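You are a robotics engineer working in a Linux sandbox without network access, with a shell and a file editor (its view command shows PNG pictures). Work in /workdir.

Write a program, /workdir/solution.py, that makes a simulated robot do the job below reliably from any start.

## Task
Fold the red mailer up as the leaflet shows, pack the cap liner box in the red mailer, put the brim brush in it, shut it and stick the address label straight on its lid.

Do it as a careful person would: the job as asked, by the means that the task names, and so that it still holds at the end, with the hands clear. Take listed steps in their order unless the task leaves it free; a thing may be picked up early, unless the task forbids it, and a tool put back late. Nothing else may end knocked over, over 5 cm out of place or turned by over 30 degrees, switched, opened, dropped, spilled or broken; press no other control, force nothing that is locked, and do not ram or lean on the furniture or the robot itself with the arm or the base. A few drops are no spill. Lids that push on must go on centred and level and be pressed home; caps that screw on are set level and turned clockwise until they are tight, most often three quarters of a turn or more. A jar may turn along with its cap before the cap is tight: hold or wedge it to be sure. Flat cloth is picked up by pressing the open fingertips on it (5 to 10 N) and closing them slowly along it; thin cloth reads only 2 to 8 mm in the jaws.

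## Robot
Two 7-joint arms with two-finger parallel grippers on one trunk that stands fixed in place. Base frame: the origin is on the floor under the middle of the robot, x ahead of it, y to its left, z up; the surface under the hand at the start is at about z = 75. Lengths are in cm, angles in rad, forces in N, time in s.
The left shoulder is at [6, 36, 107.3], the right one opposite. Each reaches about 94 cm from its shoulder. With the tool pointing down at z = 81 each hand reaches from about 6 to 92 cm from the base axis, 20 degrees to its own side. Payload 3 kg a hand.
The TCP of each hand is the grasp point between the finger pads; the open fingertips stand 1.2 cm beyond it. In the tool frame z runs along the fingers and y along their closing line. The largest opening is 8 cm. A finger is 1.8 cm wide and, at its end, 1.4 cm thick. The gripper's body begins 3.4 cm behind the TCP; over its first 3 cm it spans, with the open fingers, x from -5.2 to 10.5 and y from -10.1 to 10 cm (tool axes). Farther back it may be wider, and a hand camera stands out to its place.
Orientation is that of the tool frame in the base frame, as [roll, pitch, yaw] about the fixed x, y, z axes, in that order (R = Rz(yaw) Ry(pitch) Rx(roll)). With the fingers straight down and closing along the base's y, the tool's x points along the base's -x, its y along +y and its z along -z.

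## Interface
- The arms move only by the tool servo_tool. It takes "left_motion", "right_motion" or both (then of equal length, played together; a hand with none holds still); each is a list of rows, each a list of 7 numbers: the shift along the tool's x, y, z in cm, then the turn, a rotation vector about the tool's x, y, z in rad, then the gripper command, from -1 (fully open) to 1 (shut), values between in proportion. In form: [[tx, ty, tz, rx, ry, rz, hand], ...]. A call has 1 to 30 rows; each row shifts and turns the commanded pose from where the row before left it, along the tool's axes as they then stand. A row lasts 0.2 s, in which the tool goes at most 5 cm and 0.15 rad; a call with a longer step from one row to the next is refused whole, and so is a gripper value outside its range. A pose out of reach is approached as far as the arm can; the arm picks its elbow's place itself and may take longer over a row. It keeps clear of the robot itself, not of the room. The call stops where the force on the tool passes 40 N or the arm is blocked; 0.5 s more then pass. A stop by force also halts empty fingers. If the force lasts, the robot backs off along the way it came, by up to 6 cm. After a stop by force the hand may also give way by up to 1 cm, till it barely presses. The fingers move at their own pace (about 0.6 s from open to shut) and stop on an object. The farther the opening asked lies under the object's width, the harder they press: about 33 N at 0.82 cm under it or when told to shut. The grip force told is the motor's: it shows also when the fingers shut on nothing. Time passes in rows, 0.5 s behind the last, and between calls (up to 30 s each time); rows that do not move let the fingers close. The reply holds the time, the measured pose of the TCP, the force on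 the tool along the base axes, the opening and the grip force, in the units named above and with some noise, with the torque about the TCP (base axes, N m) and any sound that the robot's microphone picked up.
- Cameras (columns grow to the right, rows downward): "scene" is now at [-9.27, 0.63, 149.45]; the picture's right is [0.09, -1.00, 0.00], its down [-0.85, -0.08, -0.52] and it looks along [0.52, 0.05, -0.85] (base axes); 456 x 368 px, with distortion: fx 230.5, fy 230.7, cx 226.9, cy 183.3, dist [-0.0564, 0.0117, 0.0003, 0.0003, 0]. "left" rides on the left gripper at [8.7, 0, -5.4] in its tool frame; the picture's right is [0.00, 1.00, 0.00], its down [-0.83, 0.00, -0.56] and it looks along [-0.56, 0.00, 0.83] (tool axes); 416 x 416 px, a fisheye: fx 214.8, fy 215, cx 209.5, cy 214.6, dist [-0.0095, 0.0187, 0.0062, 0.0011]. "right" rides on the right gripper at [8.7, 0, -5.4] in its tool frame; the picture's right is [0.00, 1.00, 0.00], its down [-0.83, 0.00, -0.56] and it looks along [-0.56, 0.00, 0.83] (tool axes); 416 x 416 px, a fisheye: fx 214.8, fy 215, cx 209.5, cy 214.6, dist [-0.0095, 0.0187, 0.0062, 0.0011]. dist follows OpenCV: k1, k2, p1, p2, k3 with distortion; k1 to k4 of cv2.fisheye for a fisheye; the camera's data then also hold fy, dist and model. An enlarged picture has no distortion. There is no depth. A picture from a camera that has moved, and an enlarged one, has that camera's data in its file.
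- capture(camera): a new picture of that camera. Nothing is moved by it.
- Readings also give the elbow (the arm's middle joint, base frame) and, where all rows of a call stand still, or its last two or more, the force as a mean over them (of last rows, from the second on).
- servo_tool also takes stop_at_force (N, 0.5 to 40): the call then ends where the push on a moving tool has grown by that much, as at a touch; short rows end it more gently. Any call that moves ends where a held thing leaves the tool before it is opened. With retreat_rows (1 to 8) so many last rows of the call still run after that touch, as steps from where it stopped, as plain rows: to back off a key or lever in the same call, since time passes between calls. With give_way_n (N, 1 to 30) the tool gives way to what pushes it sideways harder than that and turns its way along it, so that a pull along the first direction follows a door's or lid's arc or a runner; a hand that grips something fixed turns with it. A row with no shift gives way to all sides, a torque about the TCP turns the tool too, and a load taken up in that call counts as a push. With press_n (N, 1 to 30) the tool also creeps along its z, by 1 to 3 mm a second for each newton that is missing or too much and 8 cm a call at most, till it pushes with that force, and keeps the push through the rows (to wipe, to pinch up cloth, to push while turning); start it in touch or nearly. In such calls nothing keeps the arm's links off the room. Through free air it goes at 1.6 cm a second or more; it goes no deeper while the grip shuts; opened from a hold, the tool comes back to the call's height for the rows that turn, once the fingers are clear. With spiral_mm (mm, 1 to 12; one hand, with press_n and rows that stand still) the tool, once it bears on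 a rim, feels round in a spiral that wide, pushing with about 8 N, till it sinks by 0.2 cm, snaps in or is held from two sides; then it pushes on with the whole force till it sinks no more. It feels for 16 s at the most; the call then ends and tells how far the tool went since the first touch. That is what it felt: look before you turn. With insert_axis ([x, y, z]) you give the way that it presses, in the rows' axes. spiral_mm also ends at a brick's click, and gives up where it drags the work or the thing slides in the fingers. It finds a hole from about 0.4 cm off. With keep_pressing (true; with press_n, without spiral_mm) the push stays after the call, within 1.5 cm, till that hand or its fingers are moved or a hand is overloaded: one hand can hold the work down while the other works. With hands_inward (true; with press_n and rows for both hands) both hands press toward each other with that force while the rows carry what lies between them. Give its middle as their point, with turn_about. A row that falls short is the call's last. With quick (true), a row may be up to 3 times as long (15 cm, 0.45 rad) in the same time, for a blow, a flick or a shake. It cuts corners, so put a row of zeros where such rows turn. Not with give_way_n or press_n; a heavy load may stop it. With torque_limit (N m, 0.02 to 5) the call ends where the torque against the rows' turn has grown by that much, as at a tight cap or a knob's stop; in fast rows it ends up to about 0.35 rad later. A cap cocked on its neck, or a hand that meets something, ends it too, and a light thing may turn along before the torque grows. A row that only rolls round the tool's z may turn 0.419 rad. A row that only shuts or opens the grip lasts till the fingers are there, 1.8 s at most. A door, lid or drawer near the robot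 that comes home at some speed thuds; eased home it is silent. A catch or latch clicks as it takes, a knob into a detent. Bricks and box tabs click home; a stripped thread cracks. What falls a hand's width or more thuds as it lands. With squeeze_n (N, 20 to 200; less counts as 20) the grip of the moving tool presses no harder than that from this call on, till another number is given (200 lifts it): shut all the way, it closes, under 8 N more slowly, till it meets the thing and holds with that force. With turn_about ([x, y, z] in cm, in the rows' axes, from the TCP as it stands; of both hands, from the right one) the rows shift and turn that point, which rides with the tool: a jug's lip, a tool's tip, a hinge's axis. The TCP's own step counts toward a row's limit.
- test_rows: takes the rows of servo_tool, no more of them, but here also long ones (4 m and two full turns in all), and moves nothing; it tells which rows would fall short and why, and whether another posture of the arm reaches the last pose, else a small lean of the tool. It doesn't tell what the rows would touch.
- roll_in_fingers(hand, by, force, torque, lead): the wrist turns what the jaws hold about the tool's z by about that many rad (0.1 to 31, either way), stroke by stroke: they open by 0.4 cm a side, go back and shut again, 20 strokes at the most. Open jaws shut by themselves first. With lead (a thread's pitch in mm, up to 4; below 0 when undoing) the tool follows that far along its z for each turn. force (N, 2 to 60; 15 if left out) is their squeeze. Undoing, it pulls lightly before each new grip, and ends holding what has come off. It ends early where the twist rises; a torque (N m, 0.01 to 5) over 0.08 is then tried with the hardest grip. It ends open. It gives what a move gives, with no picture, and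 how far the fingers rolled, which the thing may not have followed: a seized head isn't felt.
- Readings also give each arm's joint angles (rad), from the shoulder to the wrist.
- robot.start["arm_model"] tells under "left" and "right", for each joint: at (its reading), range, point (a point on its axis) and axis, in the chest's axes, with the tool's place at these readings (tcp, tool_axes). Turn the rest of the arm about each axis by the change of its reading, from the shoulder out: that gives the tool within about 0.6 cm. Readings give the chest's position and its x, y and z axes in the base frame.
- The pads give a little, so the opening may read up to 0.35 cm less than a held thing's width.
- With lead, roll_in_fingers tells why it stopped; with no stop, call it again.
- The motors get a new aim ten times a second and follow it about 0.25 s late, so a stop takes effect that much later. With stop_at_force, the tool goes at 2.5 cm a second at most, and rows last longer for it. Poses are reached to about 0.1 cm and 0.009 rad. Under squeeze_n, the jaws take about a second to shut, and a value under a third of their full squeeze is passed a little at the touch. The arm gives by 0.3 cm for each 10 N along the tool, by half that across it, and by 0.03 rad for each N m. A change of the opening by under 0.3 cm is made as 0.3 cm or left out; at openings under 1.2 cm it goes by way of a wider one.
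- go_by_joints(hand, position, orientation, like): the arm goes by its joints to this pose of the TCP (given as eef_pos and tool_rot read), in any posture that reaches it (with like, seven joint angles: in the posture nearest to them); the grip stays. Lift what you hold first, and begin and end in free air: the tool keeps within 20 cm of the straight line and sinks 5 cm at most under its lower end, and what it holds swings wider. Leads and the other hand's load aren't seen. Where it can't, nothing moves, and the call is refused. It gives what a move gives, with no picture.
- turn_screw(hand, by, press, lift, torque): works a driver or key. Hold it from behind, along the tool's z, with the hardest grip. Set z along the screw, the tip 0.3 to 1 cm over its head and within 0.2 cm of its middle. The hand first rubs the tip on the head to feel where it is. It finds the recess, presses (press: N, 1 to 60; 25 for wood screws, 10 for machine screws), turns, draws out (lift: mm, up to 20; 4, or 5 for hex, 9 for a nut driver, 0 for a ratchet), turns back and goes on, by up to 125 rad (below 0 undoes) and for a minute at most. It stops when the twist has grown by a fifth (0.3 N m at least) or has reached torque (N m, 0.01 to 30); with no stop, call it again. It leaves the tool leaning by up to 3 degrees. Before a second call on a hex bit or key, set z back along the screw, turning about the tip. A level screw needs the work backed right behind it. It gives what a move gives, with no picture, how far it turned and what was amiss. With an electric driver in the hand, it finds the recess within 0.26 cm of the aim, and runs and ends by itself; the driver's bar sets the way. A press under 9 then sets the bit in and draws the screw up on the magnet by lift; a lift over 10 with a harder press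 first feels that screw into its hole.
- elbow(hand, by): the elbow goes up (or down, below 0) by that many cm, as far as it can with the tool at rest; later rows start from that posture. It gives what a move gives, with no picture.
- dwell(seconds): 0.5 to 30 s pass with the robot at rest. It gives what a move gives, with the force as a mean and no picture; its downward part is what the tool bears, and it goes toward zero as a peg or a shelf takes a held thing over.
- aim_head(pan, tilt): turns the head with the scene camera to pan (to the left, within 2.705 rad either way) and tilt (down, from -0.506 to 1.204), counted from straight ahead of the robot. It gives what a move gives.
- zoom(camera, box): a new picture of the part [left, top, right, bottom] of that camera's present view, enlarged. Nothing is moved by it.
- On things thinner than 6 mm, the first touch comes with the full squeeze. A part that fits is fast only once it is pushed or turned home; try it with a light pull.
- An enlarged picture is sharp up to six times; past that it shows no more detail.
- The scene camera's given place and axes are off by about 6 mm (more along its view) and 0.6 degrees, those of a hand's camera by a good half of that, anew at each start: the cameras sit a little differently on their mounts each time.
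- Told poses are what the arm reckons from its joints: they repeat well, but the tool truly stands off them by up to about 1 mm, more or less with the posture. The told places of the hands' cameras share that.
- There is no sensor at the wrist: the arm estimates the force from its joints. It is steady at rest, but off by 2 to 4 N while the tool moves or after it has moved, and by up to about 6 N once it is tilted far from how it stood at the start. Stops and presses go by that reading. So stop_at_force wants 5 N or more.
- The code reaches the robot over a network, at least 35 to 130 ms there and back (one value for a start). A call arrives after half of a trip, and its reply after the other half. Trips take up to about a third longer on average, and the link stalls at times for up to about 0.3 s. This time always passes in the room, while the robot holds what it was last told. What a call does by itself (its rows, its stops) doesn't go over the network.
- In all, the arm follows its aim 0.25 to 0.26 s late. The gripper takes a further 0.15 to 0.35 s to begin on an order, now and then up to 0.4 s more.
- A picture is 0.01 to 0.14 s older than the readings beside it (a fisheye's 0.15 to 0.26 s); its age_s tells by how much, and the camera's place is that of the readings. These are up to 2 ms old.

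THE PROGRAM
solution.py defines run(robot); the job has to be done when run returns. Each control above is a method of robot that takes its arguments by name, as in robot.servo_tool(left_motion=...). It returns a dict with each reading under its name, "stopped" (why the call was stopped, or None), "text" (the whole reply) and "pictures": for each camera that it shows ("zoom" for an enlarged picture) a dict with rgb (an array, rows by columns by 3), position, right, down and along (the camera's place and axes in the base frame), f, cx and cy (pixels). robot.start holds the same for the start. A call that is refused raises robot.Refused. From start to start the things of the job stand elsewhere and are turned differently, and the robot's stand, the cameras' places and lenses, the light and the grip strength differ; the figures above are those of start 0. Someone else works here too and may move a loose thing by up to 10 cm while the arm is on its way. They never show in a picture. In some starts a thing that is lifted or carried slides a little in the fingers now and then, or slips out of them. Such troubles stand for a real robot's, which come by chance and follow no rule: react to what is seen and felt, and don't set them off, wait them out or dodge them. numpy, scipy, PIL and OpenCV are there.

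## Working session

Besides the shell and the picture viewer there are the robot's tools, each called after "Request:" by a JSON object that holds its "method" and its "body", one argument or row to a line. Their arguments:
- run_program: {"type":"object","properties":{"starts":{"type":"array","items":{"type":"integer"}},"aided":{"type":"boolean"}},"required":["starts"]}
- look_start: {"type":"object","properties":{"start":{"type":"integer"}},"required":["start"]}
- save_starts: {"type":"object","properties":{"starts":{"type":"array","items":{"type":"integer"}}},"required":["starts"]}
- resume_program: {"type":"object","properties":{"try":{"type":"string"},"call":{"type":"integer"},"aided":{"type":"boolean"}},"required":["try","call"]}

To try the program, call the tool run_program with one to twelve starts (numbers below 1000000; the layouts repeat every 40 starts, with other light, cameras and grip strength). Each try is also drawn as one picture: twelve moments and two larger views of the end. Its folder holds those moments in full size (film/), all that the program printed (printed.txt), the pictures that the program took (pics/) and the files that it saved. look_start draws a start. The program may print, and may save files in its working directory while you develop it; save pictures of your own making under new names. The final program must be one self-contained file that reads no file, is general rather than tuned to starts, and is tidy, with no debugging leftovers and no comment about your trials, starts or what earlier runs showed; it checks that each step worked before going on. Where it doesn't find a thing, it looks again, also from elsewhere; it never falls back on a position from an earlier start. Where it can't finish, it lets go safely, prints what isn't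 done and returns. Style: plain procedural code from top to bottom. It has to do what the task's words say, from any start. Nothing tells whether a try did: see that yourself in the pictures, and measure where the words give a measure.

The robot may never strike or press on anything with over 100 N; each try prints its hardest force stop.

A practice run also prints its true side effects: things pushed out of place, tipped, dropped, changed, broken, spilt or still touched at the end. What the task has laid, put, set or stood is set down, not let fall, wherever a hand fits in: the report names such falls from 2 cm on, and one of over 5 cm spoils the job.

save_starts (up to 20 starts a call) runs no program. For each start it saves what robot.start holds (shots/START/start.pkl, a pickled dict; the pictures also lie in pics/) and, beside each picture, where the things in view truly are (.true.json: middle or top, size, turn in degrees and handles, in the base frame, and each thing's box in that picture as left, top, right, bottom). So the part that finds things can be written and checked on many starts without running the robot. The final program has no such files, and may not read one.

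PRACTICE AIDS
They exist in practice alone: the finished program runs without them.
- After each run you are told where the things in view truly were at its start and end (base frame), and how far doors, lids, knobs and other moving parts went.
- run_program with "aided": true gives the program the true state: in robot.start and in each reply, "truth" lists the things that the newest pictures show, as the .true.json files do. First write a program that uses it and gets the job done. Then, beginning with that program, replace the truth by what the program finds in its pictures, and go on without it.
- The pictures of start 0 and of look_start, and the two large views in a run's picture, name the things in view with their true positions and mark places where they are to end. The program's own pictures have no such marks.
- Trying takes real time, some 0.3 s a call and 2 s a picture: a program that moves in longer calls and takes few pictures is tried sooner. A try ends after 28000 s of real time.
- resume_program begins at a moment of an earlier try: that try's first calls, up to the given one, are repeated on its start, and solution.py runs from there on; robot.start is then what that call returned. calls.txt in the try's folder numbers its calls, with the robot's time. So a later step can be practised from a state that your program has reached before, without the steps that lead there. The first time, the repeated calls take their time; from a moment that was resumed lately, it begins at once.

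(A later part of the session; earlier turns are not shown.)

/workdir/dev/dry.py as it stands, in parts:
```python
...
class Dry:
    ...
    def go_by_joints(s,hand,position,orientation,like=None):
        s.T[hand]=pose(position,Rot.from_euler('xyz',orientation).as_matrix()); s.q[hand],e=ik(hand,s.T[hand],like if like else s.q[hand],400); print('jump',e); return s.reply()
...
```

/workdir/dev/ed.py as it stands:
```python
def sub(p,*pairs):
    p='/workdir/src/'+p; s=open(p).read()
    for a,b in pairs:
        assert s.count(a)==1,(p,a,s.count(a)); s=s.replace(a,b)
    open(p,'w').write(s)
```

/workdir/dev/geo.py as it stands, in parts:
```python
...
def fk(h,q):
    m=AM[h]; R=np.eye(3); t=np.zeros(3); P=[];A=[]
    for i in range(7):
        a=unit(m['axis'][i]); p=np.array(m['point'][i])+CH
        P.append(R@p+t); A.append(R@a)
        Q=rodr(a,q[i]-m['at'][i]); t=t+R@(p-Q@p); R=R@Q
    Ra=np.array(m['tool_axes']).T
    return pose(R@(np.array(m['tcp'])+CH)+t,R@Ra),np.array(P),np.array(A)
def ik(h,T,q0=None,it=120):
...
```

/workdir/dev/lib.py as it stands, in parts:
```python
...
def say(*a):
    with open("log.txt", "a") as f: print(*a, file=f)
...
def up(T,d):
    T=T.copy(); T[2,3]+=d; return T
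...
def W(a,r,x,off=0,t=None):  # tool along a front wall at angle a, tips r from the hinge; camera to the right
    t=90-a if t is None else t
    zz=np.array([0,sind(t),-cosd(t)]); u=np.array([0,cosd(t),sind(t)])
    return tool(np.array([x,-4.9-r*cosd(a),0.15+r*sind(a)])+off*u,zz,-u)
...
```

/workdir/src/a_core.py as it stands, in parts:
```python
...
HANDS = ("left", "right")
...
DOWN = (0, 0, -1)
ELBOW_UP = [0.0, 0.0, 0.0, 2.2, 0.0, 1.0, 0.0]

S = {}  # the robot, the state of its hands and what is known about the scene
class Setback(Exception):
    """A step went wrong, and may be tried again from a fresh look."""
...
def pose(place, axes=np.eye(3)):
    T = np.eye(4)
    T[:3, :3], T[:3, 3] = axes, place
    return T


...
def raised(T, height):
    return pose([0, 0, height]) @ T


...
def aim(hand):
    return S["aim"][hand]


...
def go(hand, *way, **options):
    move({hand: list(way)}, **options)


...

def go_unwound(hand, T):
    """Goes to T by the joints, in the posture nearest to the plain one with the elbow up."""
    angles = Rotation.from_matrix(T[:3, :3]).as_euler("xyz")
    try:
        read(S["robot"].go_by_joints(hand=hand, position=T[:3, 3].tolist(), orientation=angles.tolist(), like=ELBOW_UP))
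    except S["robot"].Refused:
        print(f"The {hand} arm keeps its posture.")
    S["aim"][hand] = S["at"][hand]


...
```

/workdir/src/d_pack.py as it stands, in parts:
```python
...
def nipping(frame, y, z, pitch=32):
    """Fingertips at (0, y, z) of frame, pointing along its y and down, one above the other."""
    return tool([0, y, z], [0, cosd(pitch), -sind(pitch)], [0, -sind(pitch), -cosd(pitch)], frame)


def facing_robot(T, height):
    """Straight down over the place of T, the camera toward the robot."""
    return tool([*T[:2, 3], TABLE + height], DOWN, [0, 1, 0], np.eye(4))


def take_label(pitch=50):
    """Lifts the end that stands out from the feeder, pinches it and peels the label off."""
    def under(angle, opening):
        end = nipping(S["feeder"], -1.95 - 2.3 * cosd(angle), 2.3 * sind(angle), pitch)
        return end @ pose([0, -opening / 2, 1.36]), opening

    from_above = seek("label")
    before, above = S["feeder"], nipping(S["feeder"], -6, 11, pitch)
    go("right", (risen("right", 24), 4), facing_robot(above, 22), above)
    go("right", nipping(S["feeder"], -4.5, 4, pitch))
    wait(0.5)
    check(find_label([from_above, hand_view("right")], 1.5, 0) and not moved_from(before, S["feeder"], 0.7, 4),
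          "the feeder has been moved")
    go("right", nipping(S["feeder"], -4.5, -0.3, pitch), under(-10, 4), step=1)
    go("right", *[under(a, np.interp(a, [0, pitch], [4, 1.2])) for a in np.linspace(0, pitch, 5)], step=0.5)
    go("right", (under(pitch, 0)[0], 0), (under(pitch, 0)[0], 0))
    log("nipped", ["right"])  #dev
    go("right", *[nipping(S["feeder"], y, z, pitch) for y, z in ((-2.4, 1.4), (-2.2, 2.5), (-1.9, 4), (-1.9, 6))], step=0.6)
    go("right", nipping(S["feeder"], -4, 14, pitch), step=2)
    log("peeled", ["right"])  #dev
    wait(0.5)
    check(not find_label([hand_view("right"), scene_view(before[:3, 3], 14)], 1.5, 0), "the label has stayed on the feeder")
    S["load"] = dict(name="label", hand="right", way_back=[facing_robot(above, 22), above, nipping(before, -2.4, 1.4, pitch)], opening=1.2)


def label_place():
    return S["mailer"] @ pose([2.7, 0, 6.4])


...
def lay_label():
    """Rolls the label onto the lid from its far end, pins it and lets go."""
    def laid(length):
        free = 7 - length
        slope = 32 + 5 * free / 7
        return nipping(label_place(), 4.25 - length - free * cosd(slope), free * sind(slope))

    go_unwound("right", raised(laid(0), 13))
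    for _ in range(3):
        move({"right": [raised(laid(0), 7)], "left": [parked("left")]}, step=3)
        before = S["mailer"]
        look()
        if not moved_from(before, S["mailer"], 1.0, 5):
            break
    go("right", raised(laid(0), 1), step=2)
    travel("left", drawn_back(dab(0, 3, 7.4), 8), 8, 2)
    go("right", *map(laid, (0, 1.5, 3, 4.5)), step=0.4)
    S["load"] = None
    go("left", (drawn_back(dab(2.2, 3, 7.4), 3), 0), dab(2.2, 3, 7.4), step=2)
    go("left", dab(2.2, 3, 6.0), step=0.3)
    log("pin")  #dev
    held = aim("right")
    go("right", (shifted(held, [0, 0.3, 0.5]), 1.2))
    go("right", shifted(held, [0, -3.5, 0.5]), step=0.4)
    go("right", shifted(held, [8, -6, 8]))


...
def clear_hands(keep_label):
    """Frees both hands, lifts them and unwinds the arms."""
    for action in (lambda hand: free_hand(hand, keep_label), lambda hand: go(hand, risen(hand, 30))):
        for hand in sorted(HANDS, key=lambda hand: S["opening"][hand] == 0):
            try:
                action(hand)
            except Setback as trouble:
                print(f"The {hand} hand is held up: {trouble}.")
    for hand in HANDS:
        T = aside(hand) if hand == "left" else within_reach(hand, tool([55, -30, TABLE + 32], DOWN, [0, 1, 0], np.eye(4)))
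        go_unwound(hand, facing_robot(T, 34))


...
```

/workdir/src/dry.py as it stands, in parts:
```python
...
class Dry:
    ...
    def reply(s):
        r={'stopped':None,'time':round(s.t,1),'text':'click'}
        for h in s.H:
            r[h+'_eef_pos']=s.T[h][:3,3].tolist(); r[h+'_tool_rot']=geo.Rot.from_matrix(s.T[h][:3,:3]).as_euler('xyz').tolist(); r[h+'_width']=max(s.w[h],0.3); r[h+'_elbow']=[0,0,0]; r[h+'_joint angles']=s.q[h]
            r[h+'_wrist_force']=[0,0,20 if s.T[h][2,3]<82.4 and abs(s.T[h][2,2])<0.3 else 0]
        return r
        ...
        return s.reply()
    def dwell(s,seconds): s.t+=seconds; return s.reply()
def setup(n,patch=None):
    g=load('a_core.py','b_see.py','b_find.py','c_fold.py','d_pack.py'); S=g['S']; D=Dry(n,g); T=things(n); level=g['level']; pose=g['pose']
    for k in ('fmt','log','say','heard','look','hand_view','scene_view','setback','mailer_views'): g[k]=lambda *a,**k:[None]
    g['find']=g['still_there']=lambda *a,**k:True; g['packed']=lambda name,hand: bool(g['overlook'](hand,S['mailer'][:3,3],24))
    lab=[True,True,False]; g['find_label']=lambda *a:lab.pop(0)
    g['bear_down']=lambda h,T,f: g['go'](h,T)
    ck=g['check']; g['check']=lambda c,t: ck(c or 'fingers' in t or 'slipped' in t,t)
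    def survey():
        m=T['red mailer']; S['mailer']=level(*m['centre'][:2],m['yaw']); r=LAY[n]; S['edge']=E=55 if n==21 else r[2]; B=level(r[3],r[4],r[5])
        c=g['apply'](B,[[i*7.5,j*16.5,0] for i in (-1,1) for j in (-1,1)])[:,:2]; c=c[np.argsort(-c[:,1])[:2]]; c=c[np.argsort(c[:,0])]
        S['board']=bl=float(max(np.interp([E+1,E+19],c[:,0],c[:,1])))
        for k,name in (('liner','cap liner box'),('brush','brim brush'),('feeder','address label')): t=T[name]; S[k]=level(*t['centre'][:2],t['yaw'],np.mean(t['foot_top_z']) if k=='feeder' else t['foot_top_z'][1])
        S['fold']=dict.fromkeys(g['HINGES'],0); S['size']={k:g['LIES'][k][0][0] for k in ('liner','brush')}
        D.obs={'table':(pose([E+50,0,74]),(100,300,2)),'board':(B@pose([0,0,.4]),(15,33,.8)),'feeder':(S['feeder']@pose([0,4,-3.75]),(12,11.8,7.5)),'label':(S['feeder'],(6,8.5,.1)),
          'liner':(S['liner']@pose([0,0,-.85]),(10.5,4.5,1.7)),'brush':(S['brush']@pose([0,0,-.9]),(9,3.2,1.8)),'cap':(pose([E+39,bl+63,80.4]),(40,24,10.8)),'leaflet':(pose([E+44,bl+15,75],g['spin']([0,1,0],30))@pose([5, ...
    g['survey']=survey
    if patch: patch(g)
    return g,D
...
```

```bash
cd /workdir; cat > /tmp/x3.py <<'E'
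REPLAY=("090_start57",417)
_read=read
def read(r):
    _read(r)
    if S.get("call",0)<417: S["wound"]=dict.fromkeys(HANDS,False)
def tryj(tag,T,like):
    try:
        kw=dict(like=like) if like is not None else {}
        read(S["robot"].go_by_joints(hand="right", position=T[:3, 3].tolist(), orientation=Rotation.from_matrix(T[:3, :3]).as_euler("xyz").tolist(), **kw))
        say(tag,"ok",S["last"]["right_joint angles"],S["last"]["time"]); S["aim"]["right"]=S["at"]["right"]; return True
    except S["robot"].Refused as e: say(tag,"refused",e)
def lay_label():
    T=raised(nipping(label_place(), -1.3, 4.2), 13)
    tryj("a",T,ELBOW_UP) or tryj("b",T,[1.1,.7,-.1,1.9,-1.7,.8,.9]) or tryj("c",raised(T,10),ELBOW_UP)
    tryj("d",facing_robot(aim("right"),34),ELBOW_UP)
    tryj("e",aim("right"),ELBOW_UP)
    tryj("f",T,ELBOW_UP)
    raise SystemExit
E
cd src; ./mk /tmp/x3.py; cd ../dev; cat > /tmp/k.py <<'E'
import sys; sys.path.insert(0,'/workdir/dev')
import geo,numpy as np
a=np.array([1.344,0.616,-1.335,2.053,-1.93,-0.426,0.86])
for b in ([0.9,0.5,0.1,1.9,-1.7,0.8,0.9],[0.1,-0.1,0.07,2.1,0,1.1,0.16]):
    print(np.array([geo.fk('right',a+(np.array(b)-a)*u)[0][:3,3] for u in np.linspace(0,1,6)]).round(0).tolist())
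E
python /tmp/k.py
```

```text
[[63.0, -20.0, 98.0], [64.0, -13.0, 93.0], [63.0, -5.0, 90.0], [60.0, 3.0, 89.0], [56.0, 11.0, 90.0], [51.0, 17.0, 94.0]]
[[63.0, -20.0, 98.0], [69.0, -21.0, 99.0], [72.0, -26.0, 102.0], [71.0, -30.0, 105.0], [66.0, -31.0, 107.0], [58.0, -27.0, 111.0]]
```

Request:
{"method": "resume_program", "body": {
  "try": "090_start57",
  "call": 417,
  "aided": true
}}

```text
start 57: the program ran to its end; ended at 719 s after 6 calls; force stops 0; side effects: parcel label is still touched; picture: runs/092_start57/film.png
truly, at the start (base frame, cm): red mailer middle [58.3, 14.5, 75.1], turned -62.0 degrees; cap liner box middle [56.5, -19.8, 76.6], turned -91.0 degrees; red mailer inside top [58.6, 14.6, 75.3], turned -62.0 degrees; brim brush middle [49.0, -19.7, 76.7], turned -91.0 degrees; address label middle [67.5, -20.1, 83.3], turned -91.0 degrees; red mailer left back ear middle [60.3, 27.1, 75.1], turned to 0.0 degrees (shut 90.0, open 0.0); red mailer back wall middle [65.3, 18.2, 75.1], turned to -0.0 degrees (shut 90.0, open 0.0); red mailer left outer wall middle [52.9, 24.5, 75.1], turned to -0.0 degrees (shut 90.0, open 0.0); red mailer left wall top middle [51.3, 27.5, 75.1], turned to -0.0 degrees (shut 90.0, open 0.0); red mailer left lid wing middle [67.7, 30.2, 75.1], turned to 0.0 degrees (shut 90.0, open 0.0); red mailer lid middle [72.1, 21.9, 75.1], turned to -0.0 degrees (shut 90.0, open 0.0); red mailer left inner wall middle [49.7, 30.4, 75.1], turned to -0.0 degrees (shut 90.0, open 0.0); red mailer left front ear middle [46.6, 19.7, 75.1], turned to -0.0 degrees (shut 90.0, open 0.0); red mailer front wall middle [51.3, 10.7, 75.1], turned to 0.0 degrees (shut 90.0, open 0.0); red mailer right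 back ear middle [69.9, 9.2, 75.1], turned to 0.0 degrees (shut 90.0, open 0.0); red mailer tuck flap middle [78.7, 25.4, 75.1], turned to -0.0 degrees (shut 90.0, open 0.0)
truly, at the end (base frame, cm): address label middle [65.3, -19.9, 95.0], turned -92.0 degrees; label feeder middle [71.9, -20.1, 79.5], turned -91.0 degrees; parcel board middle [62.3, -19.9, 75.4], turned -91.0 degrees; red mailer left wall top middle [50.0, 22.8, 81.3], turned to 86.6 degrees (shut 90.0, open 0.0); red mailer left outer wall middle [50.0, 23.1, 78.2], turned to 89.6 degrees (shut 90.0, open 0.0); cap brush middle [70.9, -42.8, 76.6], turned -62.0 degrees; red mailer right wall top middle [50.3, 6.7, 81.2], turned to 94.9 degrees (shut 90.0, open 0.0); box lid middle [76.3, 50.8, 85.0], turned -88.0 degrees; red mailer right outer wall middle [50.3, 6.4, 78.2], turned to 89.6 degrees (shut 90.0, open 0.0); baseball cap middle [77.2, 51.4, 79.9], its own corners [[62.3, 57.9, 76.5], [63.3, 43.0, 76.3], [84.3, 43.8, 76.5], [90.0, 60.7, 81.2]], 68% lying open; baseball cap middle [79.4, 50.4, 82.4], its own corners [[66.5, 58.4, 78.8], [66.5, 44.1, 77.7], [87.3, 43.0, 81.0], [87.0, 56.6, 83.2]], 71% lying open; baseball cap middle [76.9, 51.4, 79.6], its own corners [[63.3, 58.6, 75.6], [63.9, 43.2, 75.6], [84.7, 45.3, 76.4], [84.8, 58.8, 76.6]], 70% lying open; red mailer lid middle [50.2, 14.7, 81.0], turned to 91.5 degrees (shut 90.0, open 0.0); storage box middle [76.3, 50.8, 80.0], turned -88.0 degrees; red mailer front wall middle [45.2, 14.7, 78.2], turned to 89.3 degrees (shut 90.0, open 0.0); red mailer back wall middle [55.0, 14.8, 78.2], turned to 91.1 degrees (shut 90.0, open 0.0)
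truly, parts that move: red mailer left back ear turns from 90 (shut) to 0 (open) degrees: 0 at the start, 0 to 0 on the way, 0 at the end; red mailer back wall turns from 90 (shut) to 0 (open) degrees: -0 at the start, -0 to 91.1 on the way, 91.1 at the end; red mailer left outer wall turns from 90 (shut) to 0 (open) degrees: -0 at the start, -0 to 89.6 on the way, 89.6 at the end; red mailer left wall top turns from 90 (shut) to 0 (open) degrees: -0 at the start, -0 to 86.6 on the way, 86.6 at the end; red mailer left lid wing turns from 90 (shut) to 0 (open) degrees: 0 at the start, 0 to 0 on the way, 0 at the end; red mailer lid turns from 90 (shut) to 0 (open) degrees: -0 at the start, -0 to 91.5 on the way, 91.5 at the end; red mailer left inner wall turns from 90 (shut) to 0 (open) degrees: -0 at the start, -0 to -0 on the way, -0 at the end; red mailer left front ear turns from 90 (shut) to 0 (open) degrees: -0 at the start, -0 to -0 on the way, -0 at the end
```

```bash
cd /workdir; sed -n '/resumed/,$p' runs/092_start57/log.txt | cut -c1-420
```

```text
--- resumed
  found #417 label q0.25 [0.09,2.01,-11.52]-7.5
a refused it found no way there; nothing moved
b refused it found no way there; nothing moved
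c refused it found no way there; nothing moved
d refused it found no way there; nothing moved
e refused it found no way there; nothing moved
f refused it found no way there; nothing moved
```

```bash
cd /workdir/dev; grep -n "^def " geo.py; sed -n '/^def ik(/,/^def spheres/p' geo.py | head -60
```

```text
5:def rodr(a,t):
7:def fk(h,q):
15:def ik(h,T,q0=None,it=120):
32:def ik_up(h,T,q0,it=25):
40:def spheres(h,q,w):
63:def apart(a,b):
def ik(h,T,q0=None,it=120):
    m=AM[h]; lim=np.array(m['range']); q=np.array(m['at'] if q0 is None else q0,float)
    for k in range(it):
        X,P,A=fk(h,q)
        e=np.r_[(T[:3,3]-X[:3,3])/50,Rot.from_matrix(T[:3,:3]@X[:3,:3].T).as_rotvec()]
        if np.linalg.norm(e)<2e-4: break
        J=np.vstack([np.cross(A,X[:3,3]-P).T/50,A.T]); n=np.linalg.norm(e)
        if n>0.15: e*=0.15/n
        free=np.ones(7)
        for _ in range(2):
            Jf=J*free; dq=Jf.T@np.linalg.solve(Jf@Jf.T+1e-4*np.eye(6),e)
            bad=((q+dq<lim[:,0])|(q+dq>lim[:,1]))
            if not bad.any(): break
            free[bad]=0
        q=np.clip(q+dq,lim[:,0],lim[:,1])
    X=fk(h,q)[0]
    return q,gap(X,T)
def ik_up(h,T,q0,it=25):
    q,e=ik(h,T,q0,it)
    X,P,A=fk(h,q); J=np.vstack([np.cross(A,X[:3,3]-P).T/50,A.T]); n=np.linalg.svd(J)[2][-1]
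    g=np.r_[np.cross(A[:3],P[3]-P[:3])[:,2],np.zeros(4)]; lim=np.array(AM[h]['range'])
    g=g/30+1.5*(np.clip(lim[:,0]+0.25-q,0,9)-np.clip(q-lim[:,1]+0.25,0,9))*4
    d=np.clip(0.5*(g@n),-0.08,0.08)
    if abs(d)>0.01: q,e=ik(h,T,np.clip(q+d*n,lim[:,0],lim[:,1]),it)
    return q,e
def spheres(h,q,w):
```

```bash
cd /workdir; cat > /tmp/lab.py <<'E'
import sys; sys.path.insert(0,'/workdir/src')
import dry,numpy as np,geo
from scipy.optimize import minimize
def nearest(T,like):
    q=np.array(like,float)
    for k in range(25):
        q,e=geo.ik('right',T,q); X,P,A=geo.fk('right',q); J=np.vstack([np.cross(A,X[:3,3]-P).T/50,A.T]); n=np.linalg.svd(J)[2][-1]
        q=q+0.5*n*(n@(np.array(like)-q))
    return geo.ik('right',T,q)[0]
like=eval(sys.argv[1])
for n in (8,28,30,10,12,17,32,25,38,16,0,1,2,11,21,19):
    g,D=dry.setup(n); S=g['S']; S.update(robot=D,at={},force={},width={},elbow={},wound={},clicks=0,load=None,tipped=False); g['read'](D.start); g['survey'](); S['mailer']=g['spot']('erect')
    N=g['nipping']; F=S['feeder']; W=[N(F,-6,11,50),N(F,-4.5,-0.3,50),N(F,-4,14,50),g['raised'](N(g['label_place'](),-1.3,4.2),7),N(g['label_place'](),-2.3,1.4)]
    s=f"{n} {F[0,3]:.0f},{F[1,3]:.0f},{g['yaw_of'](F):.0f}: "
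    q0=nearest(W[0],like); s+=' '.join(f'{x:.1f}' for x in q0)
    for f in (geo.ik,geo.ik_up):
        q=q0; m=9
        for A,B in zip(W,W[1:]):
            for u in np.linspace(0,1,12): q,e=f('right',g['between'](A,B,u),q); m=min(m,q[5])
        s+=f" | min {m:.2f} end "+' '.join(f'{x:.1f}' for x in q)
    print(s)
E
python /tmp/lab.py "[-0.3,0.5,0.6,2.2,-1.8,0.7,0.5]"
```

```text
8 70,-27,-84: -0.5 0.3 0.5 2.2 -1.9 0.0 0.1 | min -0.02 end 0.2 0.6 0.7 2.3 -2.1 1.0 0.9 | min -0.10 end 0.7 0.5 0.2 2.2 -2.0 0.8 1.0
28 62,-29,-94: -0.4 -0.0 0.5 2.5 -2.0 0.1 0.5 | min 0.03 end 0.2 0.6 0.7 2.3 -2.0 1.1 0.9 | min 0.03 end 0.5 0.5 0.4 2.3 -2.0 1.0 1.0
30 64,-20,-80: -0.4 0.1 0.6 2.3 -2.0 0.0 0.4 | min -0.01 end 0.3 0.7 0.7 2.1 -2.0 1.1 0.9 | min -0.03 end 0.7 0.6 0.3 2.1 -1.9 0.9 0.9
10 74,-18,-85: -0.5 0.4 0.7 2.1 -1.6 0.3 -0.1 | min 0.25 end 0.3 0.8 0.7 2.0 -2.0 1.2 0.8 | min 0.12 end 0.8 0.6 0.2 2.0 -1.8 0.9 0.9
12 66,-17,-74: -0.4 0.2 0.6 2.3 -2.0 -0.0 0.2 | min -0.04 end 0.4 0.7 0.6 2.0 -1.9 1.1 0.9 | min -0.11 end 0.9 0.6 0.1 2.0 -1.8 0.9 0.9
17 68,-20,-91: -0.4 0.2 0.6 2.3 -1.7 0.2 0.2 | min 0.20 end 0.3 0.7 0.7 2.1 -2.0 1.2 0.8 | min 0.16 end 0.7 0.6 0.3 2.0 -1.8 0.9 0.9
32 67,-19,-72: -0.4 0.3 0.5 2.2 -2.0 -0.0 0.2 | min -0.09 end 0.6 0.6 0.5 2.1 -1.9 1.0 0.9 | min -0.29 end 0.9 0.6 0.1 2.1 -1.8 0.9 1.0
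25 70,-24,-93: -0.5 0.2 0.6 2.3 -1.7 0.2 0.2 | min 0.20 end 0.3 0.7 0.8 2.1 -2.0 1.2 0.9 | min 0.15 end 0.7 0.6 0.3 2.1 -1.9 0.9 0.9
38 67,-19,-92: -0.4 0.2 0.6 2.3 -1.7 0.2 0.2 | min 0.22 end 0.4 0.7 0.7 2.0 -2.0 1.2 0.8 | min 0.19 end 0.8 0.6 0.3 2.0 -1.8 0.9 0.9
16 70,-20,-93: -0.4 0.3 0.7 2.2 -1.6 0.3 0.1 | min 0.29 end 0.3 0.8 0.7 2.0 -2.0 1.2 0.8 | min 0.22 end 0.8 0.6 0.2 2.0 -1.8 0.9 0.9
0 66,-15,-86: -0.4 0.2 0.7 2.3 -1.7 0.2 0.2 | min 0.22 end 0.4 0.8 0.7 1.9 -1.9 1.2 0.8 | min 0.17 end 0.9 0.7 0.2 1.9 -1.7 0.9 0.8
1 73,-9,-74: -0.4 0.5 0.8 2.0 -1.6 0.3 -0.2 | min 0.26 end 0.5 0.9 0.7 1.8 -1.9 1.2 0.7 | min 0.07 end 1.0 0.7 0.1 1.7 -1.6 0.9 0.8
2 73,-2,-84: -0.2 0.6 0.8 1.9 -1.6 0.5 -0.0 | min 0.55 end 0.7 1.1 0.7 1.4 -1.9 1.2 0.6 | min 0.31 end 1.1 0.9 0.1 1.4 -1.5 0.9 0.6
11 80,-3,-85: -0.2 0.7 0.8 1.7 -1.5 0.6 -0.2 | min 0.54 end 0.6 1.1 0.7 1.3 -1.9 1.2 0.5 | min 0.30 end 1.0 1.0 0.1 1.3 -1.5 0.9 0.5
21 81,-22,-101: -0.4 0.6 0.7 1.9 -1.5 0.5 -0.0 | min 0.51 end 0.2 0.9 0.7 1.8 -2.3 0.8 0.6 | min 0.30 end 0.7 0.8 0.1 1.7 -2.1 0.5 0.8
19 79,-17,-92: -0.4 0.6 0.7 1.9 -1.5 0.5 -0.1 | min 0.45 end 0.3 0.9 0.7 1.8 -2.1 1.1 0.7 | min 0.25 end 0.8 0.7 0.1 1.8 -1.8 0.8 0.8
```

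```bash
cd /workdir/dev; python - <<'E'
from ed import sub
sub('a_core.py',
('''def go_unwound(hand, T):
    """Goes to T by the joints, in the posture nearest to the plain one with the elbow up."""
''','''def go_in_posture(hand, T, like):
    """Goes to T by the joints, in the posture nearest to the one given."""
'''),
('like=ELBOW_UP))','like=like))'),
('ELBOW_UP = [0.0, 0.0, 0.0, 2.2, 0.0, 1.0, 0.0]\n','''ELBOW_UP = [0.0, 0.0, 0.0, 2.2, 0.0, 1.0, 0.0]  # joint angles of either arm
ELBOW_OUT = [-0.7, 0.6, 0.9, 2.2, -1.7, 0.7, 0.3]  # of the right arm: keeps its wrist bent while it points ahead
'''))
sub('d_pack.py',
('go_unwound(hand, facing_robot(T, 34))','go_in_posture(hand, facing_robot(T, 34), ELBOW_UP)'),
('''    go_unwound("right", raised(laid(0), 13))
''',''),
('''facing_robot(above, 22), above)
    go("right", nipping(S["feeder"], -4.5, 4, pitch))
''','''facing_robot(above, 22))
    go_in_posture("right", above, ELBOW_OUT)
    go("right", above, nipping(S["feeder"], -4.5, 4, pitch))
'''))
E
cd ..; python - <<'E'
s=open('/workdir/src/dry.py').read()
s=s.replace("    def dwell(s,seconds)","""    Refused=type('R',(Exception,),{})
    def go_by_joints(s,hand,position,orientation,like):
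        s.T[hand]=geo.pose(position,geo.Rot.from_euler('xyz',orientation).as_matrix()); s.q[hand]=geo.ik(hand,s.T[hand],like)[0]; return s.reply()
    def dwell(s,seconds)""").replace("load=None,tipped=False)","load=None,tipped=False,attempt=0)")
open('/workdir/src/dry.py','w').write(s)
E
cat > /tmp/x3.py <<'E'
REPLAY=("090_start57",395)
_read=read
def read(r):
    _read(r)
    if S.get("call",0)<396: S["wound"]=dict.fromkeys(HANDS,False)
_lay=lay_label
def lay_label():
    say(S["last"]["right_joint angles"], S["last"]["time"])
    if not S.get("once"):
        S["once"]=1
        go("right", raised(nipping(label_place(), -1.3, 4.2), 7)); say(S["last"]["right_joint angles"], S["last"]["time"])
        raise Setback("test")
    _lay(); say(S["last"]["right_joint angles"])
E
cd src; ./mk /tmp/x3.py
```

```text
(no output)
```

Request:
{"method": "resume_program", "body": {
  "try": "090_start57",
  "call": 395,
  "aided": true
}}

```text
start 57: the program ran to its end; ended at 784 s after 67 calls; force stops 0; side effects: none; picture: runs/093_start57/film.png
truly, at the start (base frame, cm): red mailer middle [58.3, 14.5, 75.1], turned -62.0 degrees; cap liner box middle [56.5, -19.8, 76.6], turned -91.0 degrees; red mailer inside top [58.6, 14.6, 75.3], turned -62.0 degrees; brim brush middle [49.0, -19.7, 76.7], turned -91.0 degrees; address label middle [67.5, -20.1, 83.3], turned -91.0 degrees; red mailer left back ear middle [60.3, 27.1, 75.1], turned to 0.0 degrees (shut 90.0, open 0.0); red mailer back wall middle [65.3, 18.2, 75.1], turned to -0.0 degrees (shut 90.0, open 0.0); red mailer left outer wall middle [52.9, 24.5, 75.1], turned to -0.0 degrees (shut 90.0, open 0.0); red mailer left wall top middle [51.3, 27.5, 75.1], turned to -0.0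 degrees (shut 90.0, open 0.0); red mailer left lid wing middle [67.7, 30.2, 75.1], turned to 0.0 degrees (shut 90.0, open 0.0); red mailer lid middle [72.1, 21.9, 75.1], turned to -0.0 degrees (shut 90.0, open 0.0); red mailer left inner wall middle [49.7, 30.4, 75.1], turned to -0.0 degrees (shut 90.0, open 0.0); red mailer left front ear middle [46.6, 19.7, 75.1], turned to -0.0 degrees (shut 90.0, open 0.0); red mailer front wall middle [51.3, 10.7, 75.1], turned to 0.0 degrees (shut 90.0, open 0.0); red mailer right back ear middle [69.9, 9.2, 75.1], turned to 0.0 degrees (shut 90.0, open 0.0); red mailer tuck flap middle [78.7, 25.4, 75.1], turned to -0.0 degrees (shut 90.0, open 0.0)
truly, at the end (base frame, cm): address label middle [50.9, 12.0, 81.2], turned -89.0 degrees; red mailer left wall top middle [50.2, 22.6, 81.3], turned to 86.6 degrees (shut 90.0, open 0.0); red mailer right wall top middle [50.5, 6.6, 81.2], turned to 94.7 degrees (shut 90.0, open 0.0); red mailer right front ear middle [47.7, 6.5, 78.1], turned to 89.4 degrees (shut 90.0, open 0.0); red mailer right outer wall middle [50.5, 6.3, 78.2], turned to 89.6 degrees (shut 90.0, open 0.0); red mailer left outer wall middle [50.2, 23.0, 78.2], turned to 89.6 degrees (shut 90.0, open 0.0); red mailer right lid wing middle [50.7, 7.5, 78.8], turned to 91.3 degrees (shut 90.0, open 0.0); red mailer left inner wall middle [50.2, 22.3, 78.3], turned to 92.7 degrees (shut 90.0, open 0.0); red mailer right inner wall middle [50.5, 7.0, 78.2], turned to 84.6 degrees (shut 90.0, open 0.0); red mailer lid middle [50.4, 14.6, 81.0], turned to 91.5 degrees (shut 90.0, open 0.0); red mailer front wall middle [45.4, 14.5, 78.2], turned to 89.2 degrees (shut 90.0, open 0.0); red mailer tuck flap middle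 [45.7, 14.5, 78.1], turned to 88.1 degrees (shut 90.0, open 0.0); red mailer back wall middle [55.2, 14.7, 78.2], turned to 91.3 degrees (shut 90.0, open 0.0); parcel board middle [62.1, -19.9, 75.4], turned -91.0 degrees; label feeder middle [71.7, -20.1, 79.5], turned -91.0 degrees; box lid middle [76.3, 50.8, 85.0], turned -88.0 degrees
truly, parts that move: red mailer left back ear turns from 90 (shut) to 0 (open) degrees: 0 at the start, -40 to 147.7 on the way, 89.4 at the end; red mailer back wall turns from 90 (shut) to 0 (open) degrees: -0 at the start, -0.1 to 152 on the way, 91.3 at the end; red mailer left outer wall turns from 90 (shut) to 0 (open) degrees: -0 at the start, -0.5 to 90.4 on the way, 89.6 at the end; red mailer left wall top turns from 90 (shut) to 0 (open) degrees: -0 at the start, -0.1 to 96.9 on the way, 86.6 at the end; red mailer left lid wing turns from 90 (shut) to 0 (open) degrees: 0 at the start, 0 to 157.8 on the way, 91.7 at the end; red mailer lid turns from 90 (shut) to 0 (open) degrees: -0 at the start, -75.1 to 91.5 on the way, 91.5 at the end; red mailer left inner wall turns from 90 (shut) to 0 (open) degrees: -0 at the start, -0 to 109.4 on the way, 92.7 at the end; red mailer left front ear turns from 90 (shut) to 0 (open) degrees: -0 at the start, -17.6 to 150.7 on the way, 89.4 at the end
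Setback in trying to stick the label on: test.
The mailer is folded, packed, shut and labelled.
```

```bash
cd /workdir; sed -n '/resumed/,$p' runs/093_start57/log.txt | cut -c1-220
```

```text
--- resumed
  look #395 q0.98 e[0.1,-0.0]0 lid=92(-7) Lf=89(-9) 
== stick the label on 0 654.6
  look #399 q0.97 e[0.1,-0.0]0 lid=92(-7) Lf=89(-9) 
  found #399 label q-0.02 [-32.07,-13.21,-1.70]-13.9
  found #404 label q0.87 [0.12,0.12,0.18]-0.5
  found #409 label q0.82 [0.00,0.05,0.18]-0.5
[nipped] #412 R[35.0,14.1,9.4] f[-1,1,7] w0.04 d[-0.02,-0.09]-0.1 
[peeled] #414 R[35.0,12.6,22.3] f[0,2,-2] w0.04 d[-0.02,-0.09]-0.1 
  found #417 label q0.24 [0.22,2.39,-11.52]-1.0
[-0.902, 0.297, 1.134, 2.285, -1.56, 0.358, -0.003] 710.9
[0.03, 0.653, 1.066, 2.119, -1.93, 1.208, 0.646] 715.2
SETBACK #418 test apply_label:1693 < carry_out:1761
[state] #418 L[-31.0,-3.3,26.0] f[2,-2,1] w7.77 R[2.8,-1.1,17.7] f[-1,1,-1] w0.04 d[-0.02,-0.09]-0.1 
  look #431 q0.97 e[0.2,0.0]-0 lid=92(-10) 
  look #436 q0.97 e[0.1,-0.0]0 lid=92(-8) 
== stick the label on 1 744.4
[0.36, 0.016, 0.314, 2.327, -0.009, 0.806, -0.908] 744.4
  look #441 q0.95 e[0.0,0.0]0 lid=92(-8) 
[pin] #446 L[2.2,3.0,6.8] f[-1,-5,14] w0.0 R[2.7,-2.4,7.8] f[-2,2,-2] w0.04 d[0.01,-0.05]-0.1 
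[0.77, 0.176, 0.246, 2.429, -1.758, 0.84, 0.918]
  look #462 q0.90 e[0.1,-0.0]0 lid=92(-7) Lf=89(-8) 
  found #462 label q0.52 [0.01,0.24,0.35]0.2
END liner [-0.49,0.71,2.00] 2.0
END brush [0.01,0.40,3.80] -0.0
END label [2.61,0.45,6.25] -0.0
END F=89 B=91 lid=92 tuck=88 Lw=92 Lf=89 Lb=89 Lo=90 Lt=87 Li=93 Rw=91 Rf=89 Rb=89 Ro=90 Rt=95 Ri=85
```

```bash
cd /workdir; ls src dev; wc -l src/*.py; cat src/mk; cat src/mkfinal; ls runs | tail -20
```

```text
dev:
bak10
bak11
bak12
bak13
dr
dry.py
e1.py
e10.py
e11.py
e12.py
e13.py
e14.py
e15.py
e16.py
e2.py
e3.py
e4.py
e5.py
e6.py
e7.py
e8.py
e9.py
ed.py
edges.pkl
finds.pkl
geo.py
lay.pkl
lay.py
lay0.png
lay1.png
laytab.py
lib.py
mk
moved.py
moves.py
names.py
ortho.png
reach.py
rp.py
s1.py
s2.py
s3.py
s4.py
show.py
sim.py
st.py
survey.py
sw.py
t1.py
t2.py
t3.py
tq
tr.py
ts
v1.py
v10.py
v11.py
v12.py
v13.py
v14.py
v15.py
v16.py
v17.py
v18.py
v19.py
v2.py
v20.py
v21.py
v3.py
v4.py
v5.py
v6.py
v7.py
v8.py
v9.py
vt.py

src:
a_core.py
b_find.py
b_see.py
c_fold.py
d_pack.py
dry.py
mk
mkfinal
y_truth.py
z_dev.py
  277 src/a_core.py
  186 src/b_find.py
  397 src/b_see.py
  602 src/c_fold.py
  323 src/d_pack.py
  108 src/dry.py
   70 src/y_truth.py
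  137 src/z_dev.py
 2100 total
#!/bin/bash
cd /workdir/src; cat a_core.py b_see.py b_find.py c_fold.py d_pack.py z_dev.py "$@" > ../solution.py; python -m py_compile ../solution.py
#!/bin/bash
cd /workdir/src; cat a_core.py b_see.py b_find.py c_fold.py d_pack.py | grep -v '#dev$' > ../solution.py; python -m py_compile ../solution.py; python ../dev/names.py ../solution.py; wc ../solution.py
086_start82
086_start91
087_start91
088_start82
089_start82
090_start41
090_start43
090_start44
090_start48
090_start49
090_start52
090_start54
090_start56
090_start57
090_start59
090_start60
090_start62
091_start57
092_start57
093_start57
```

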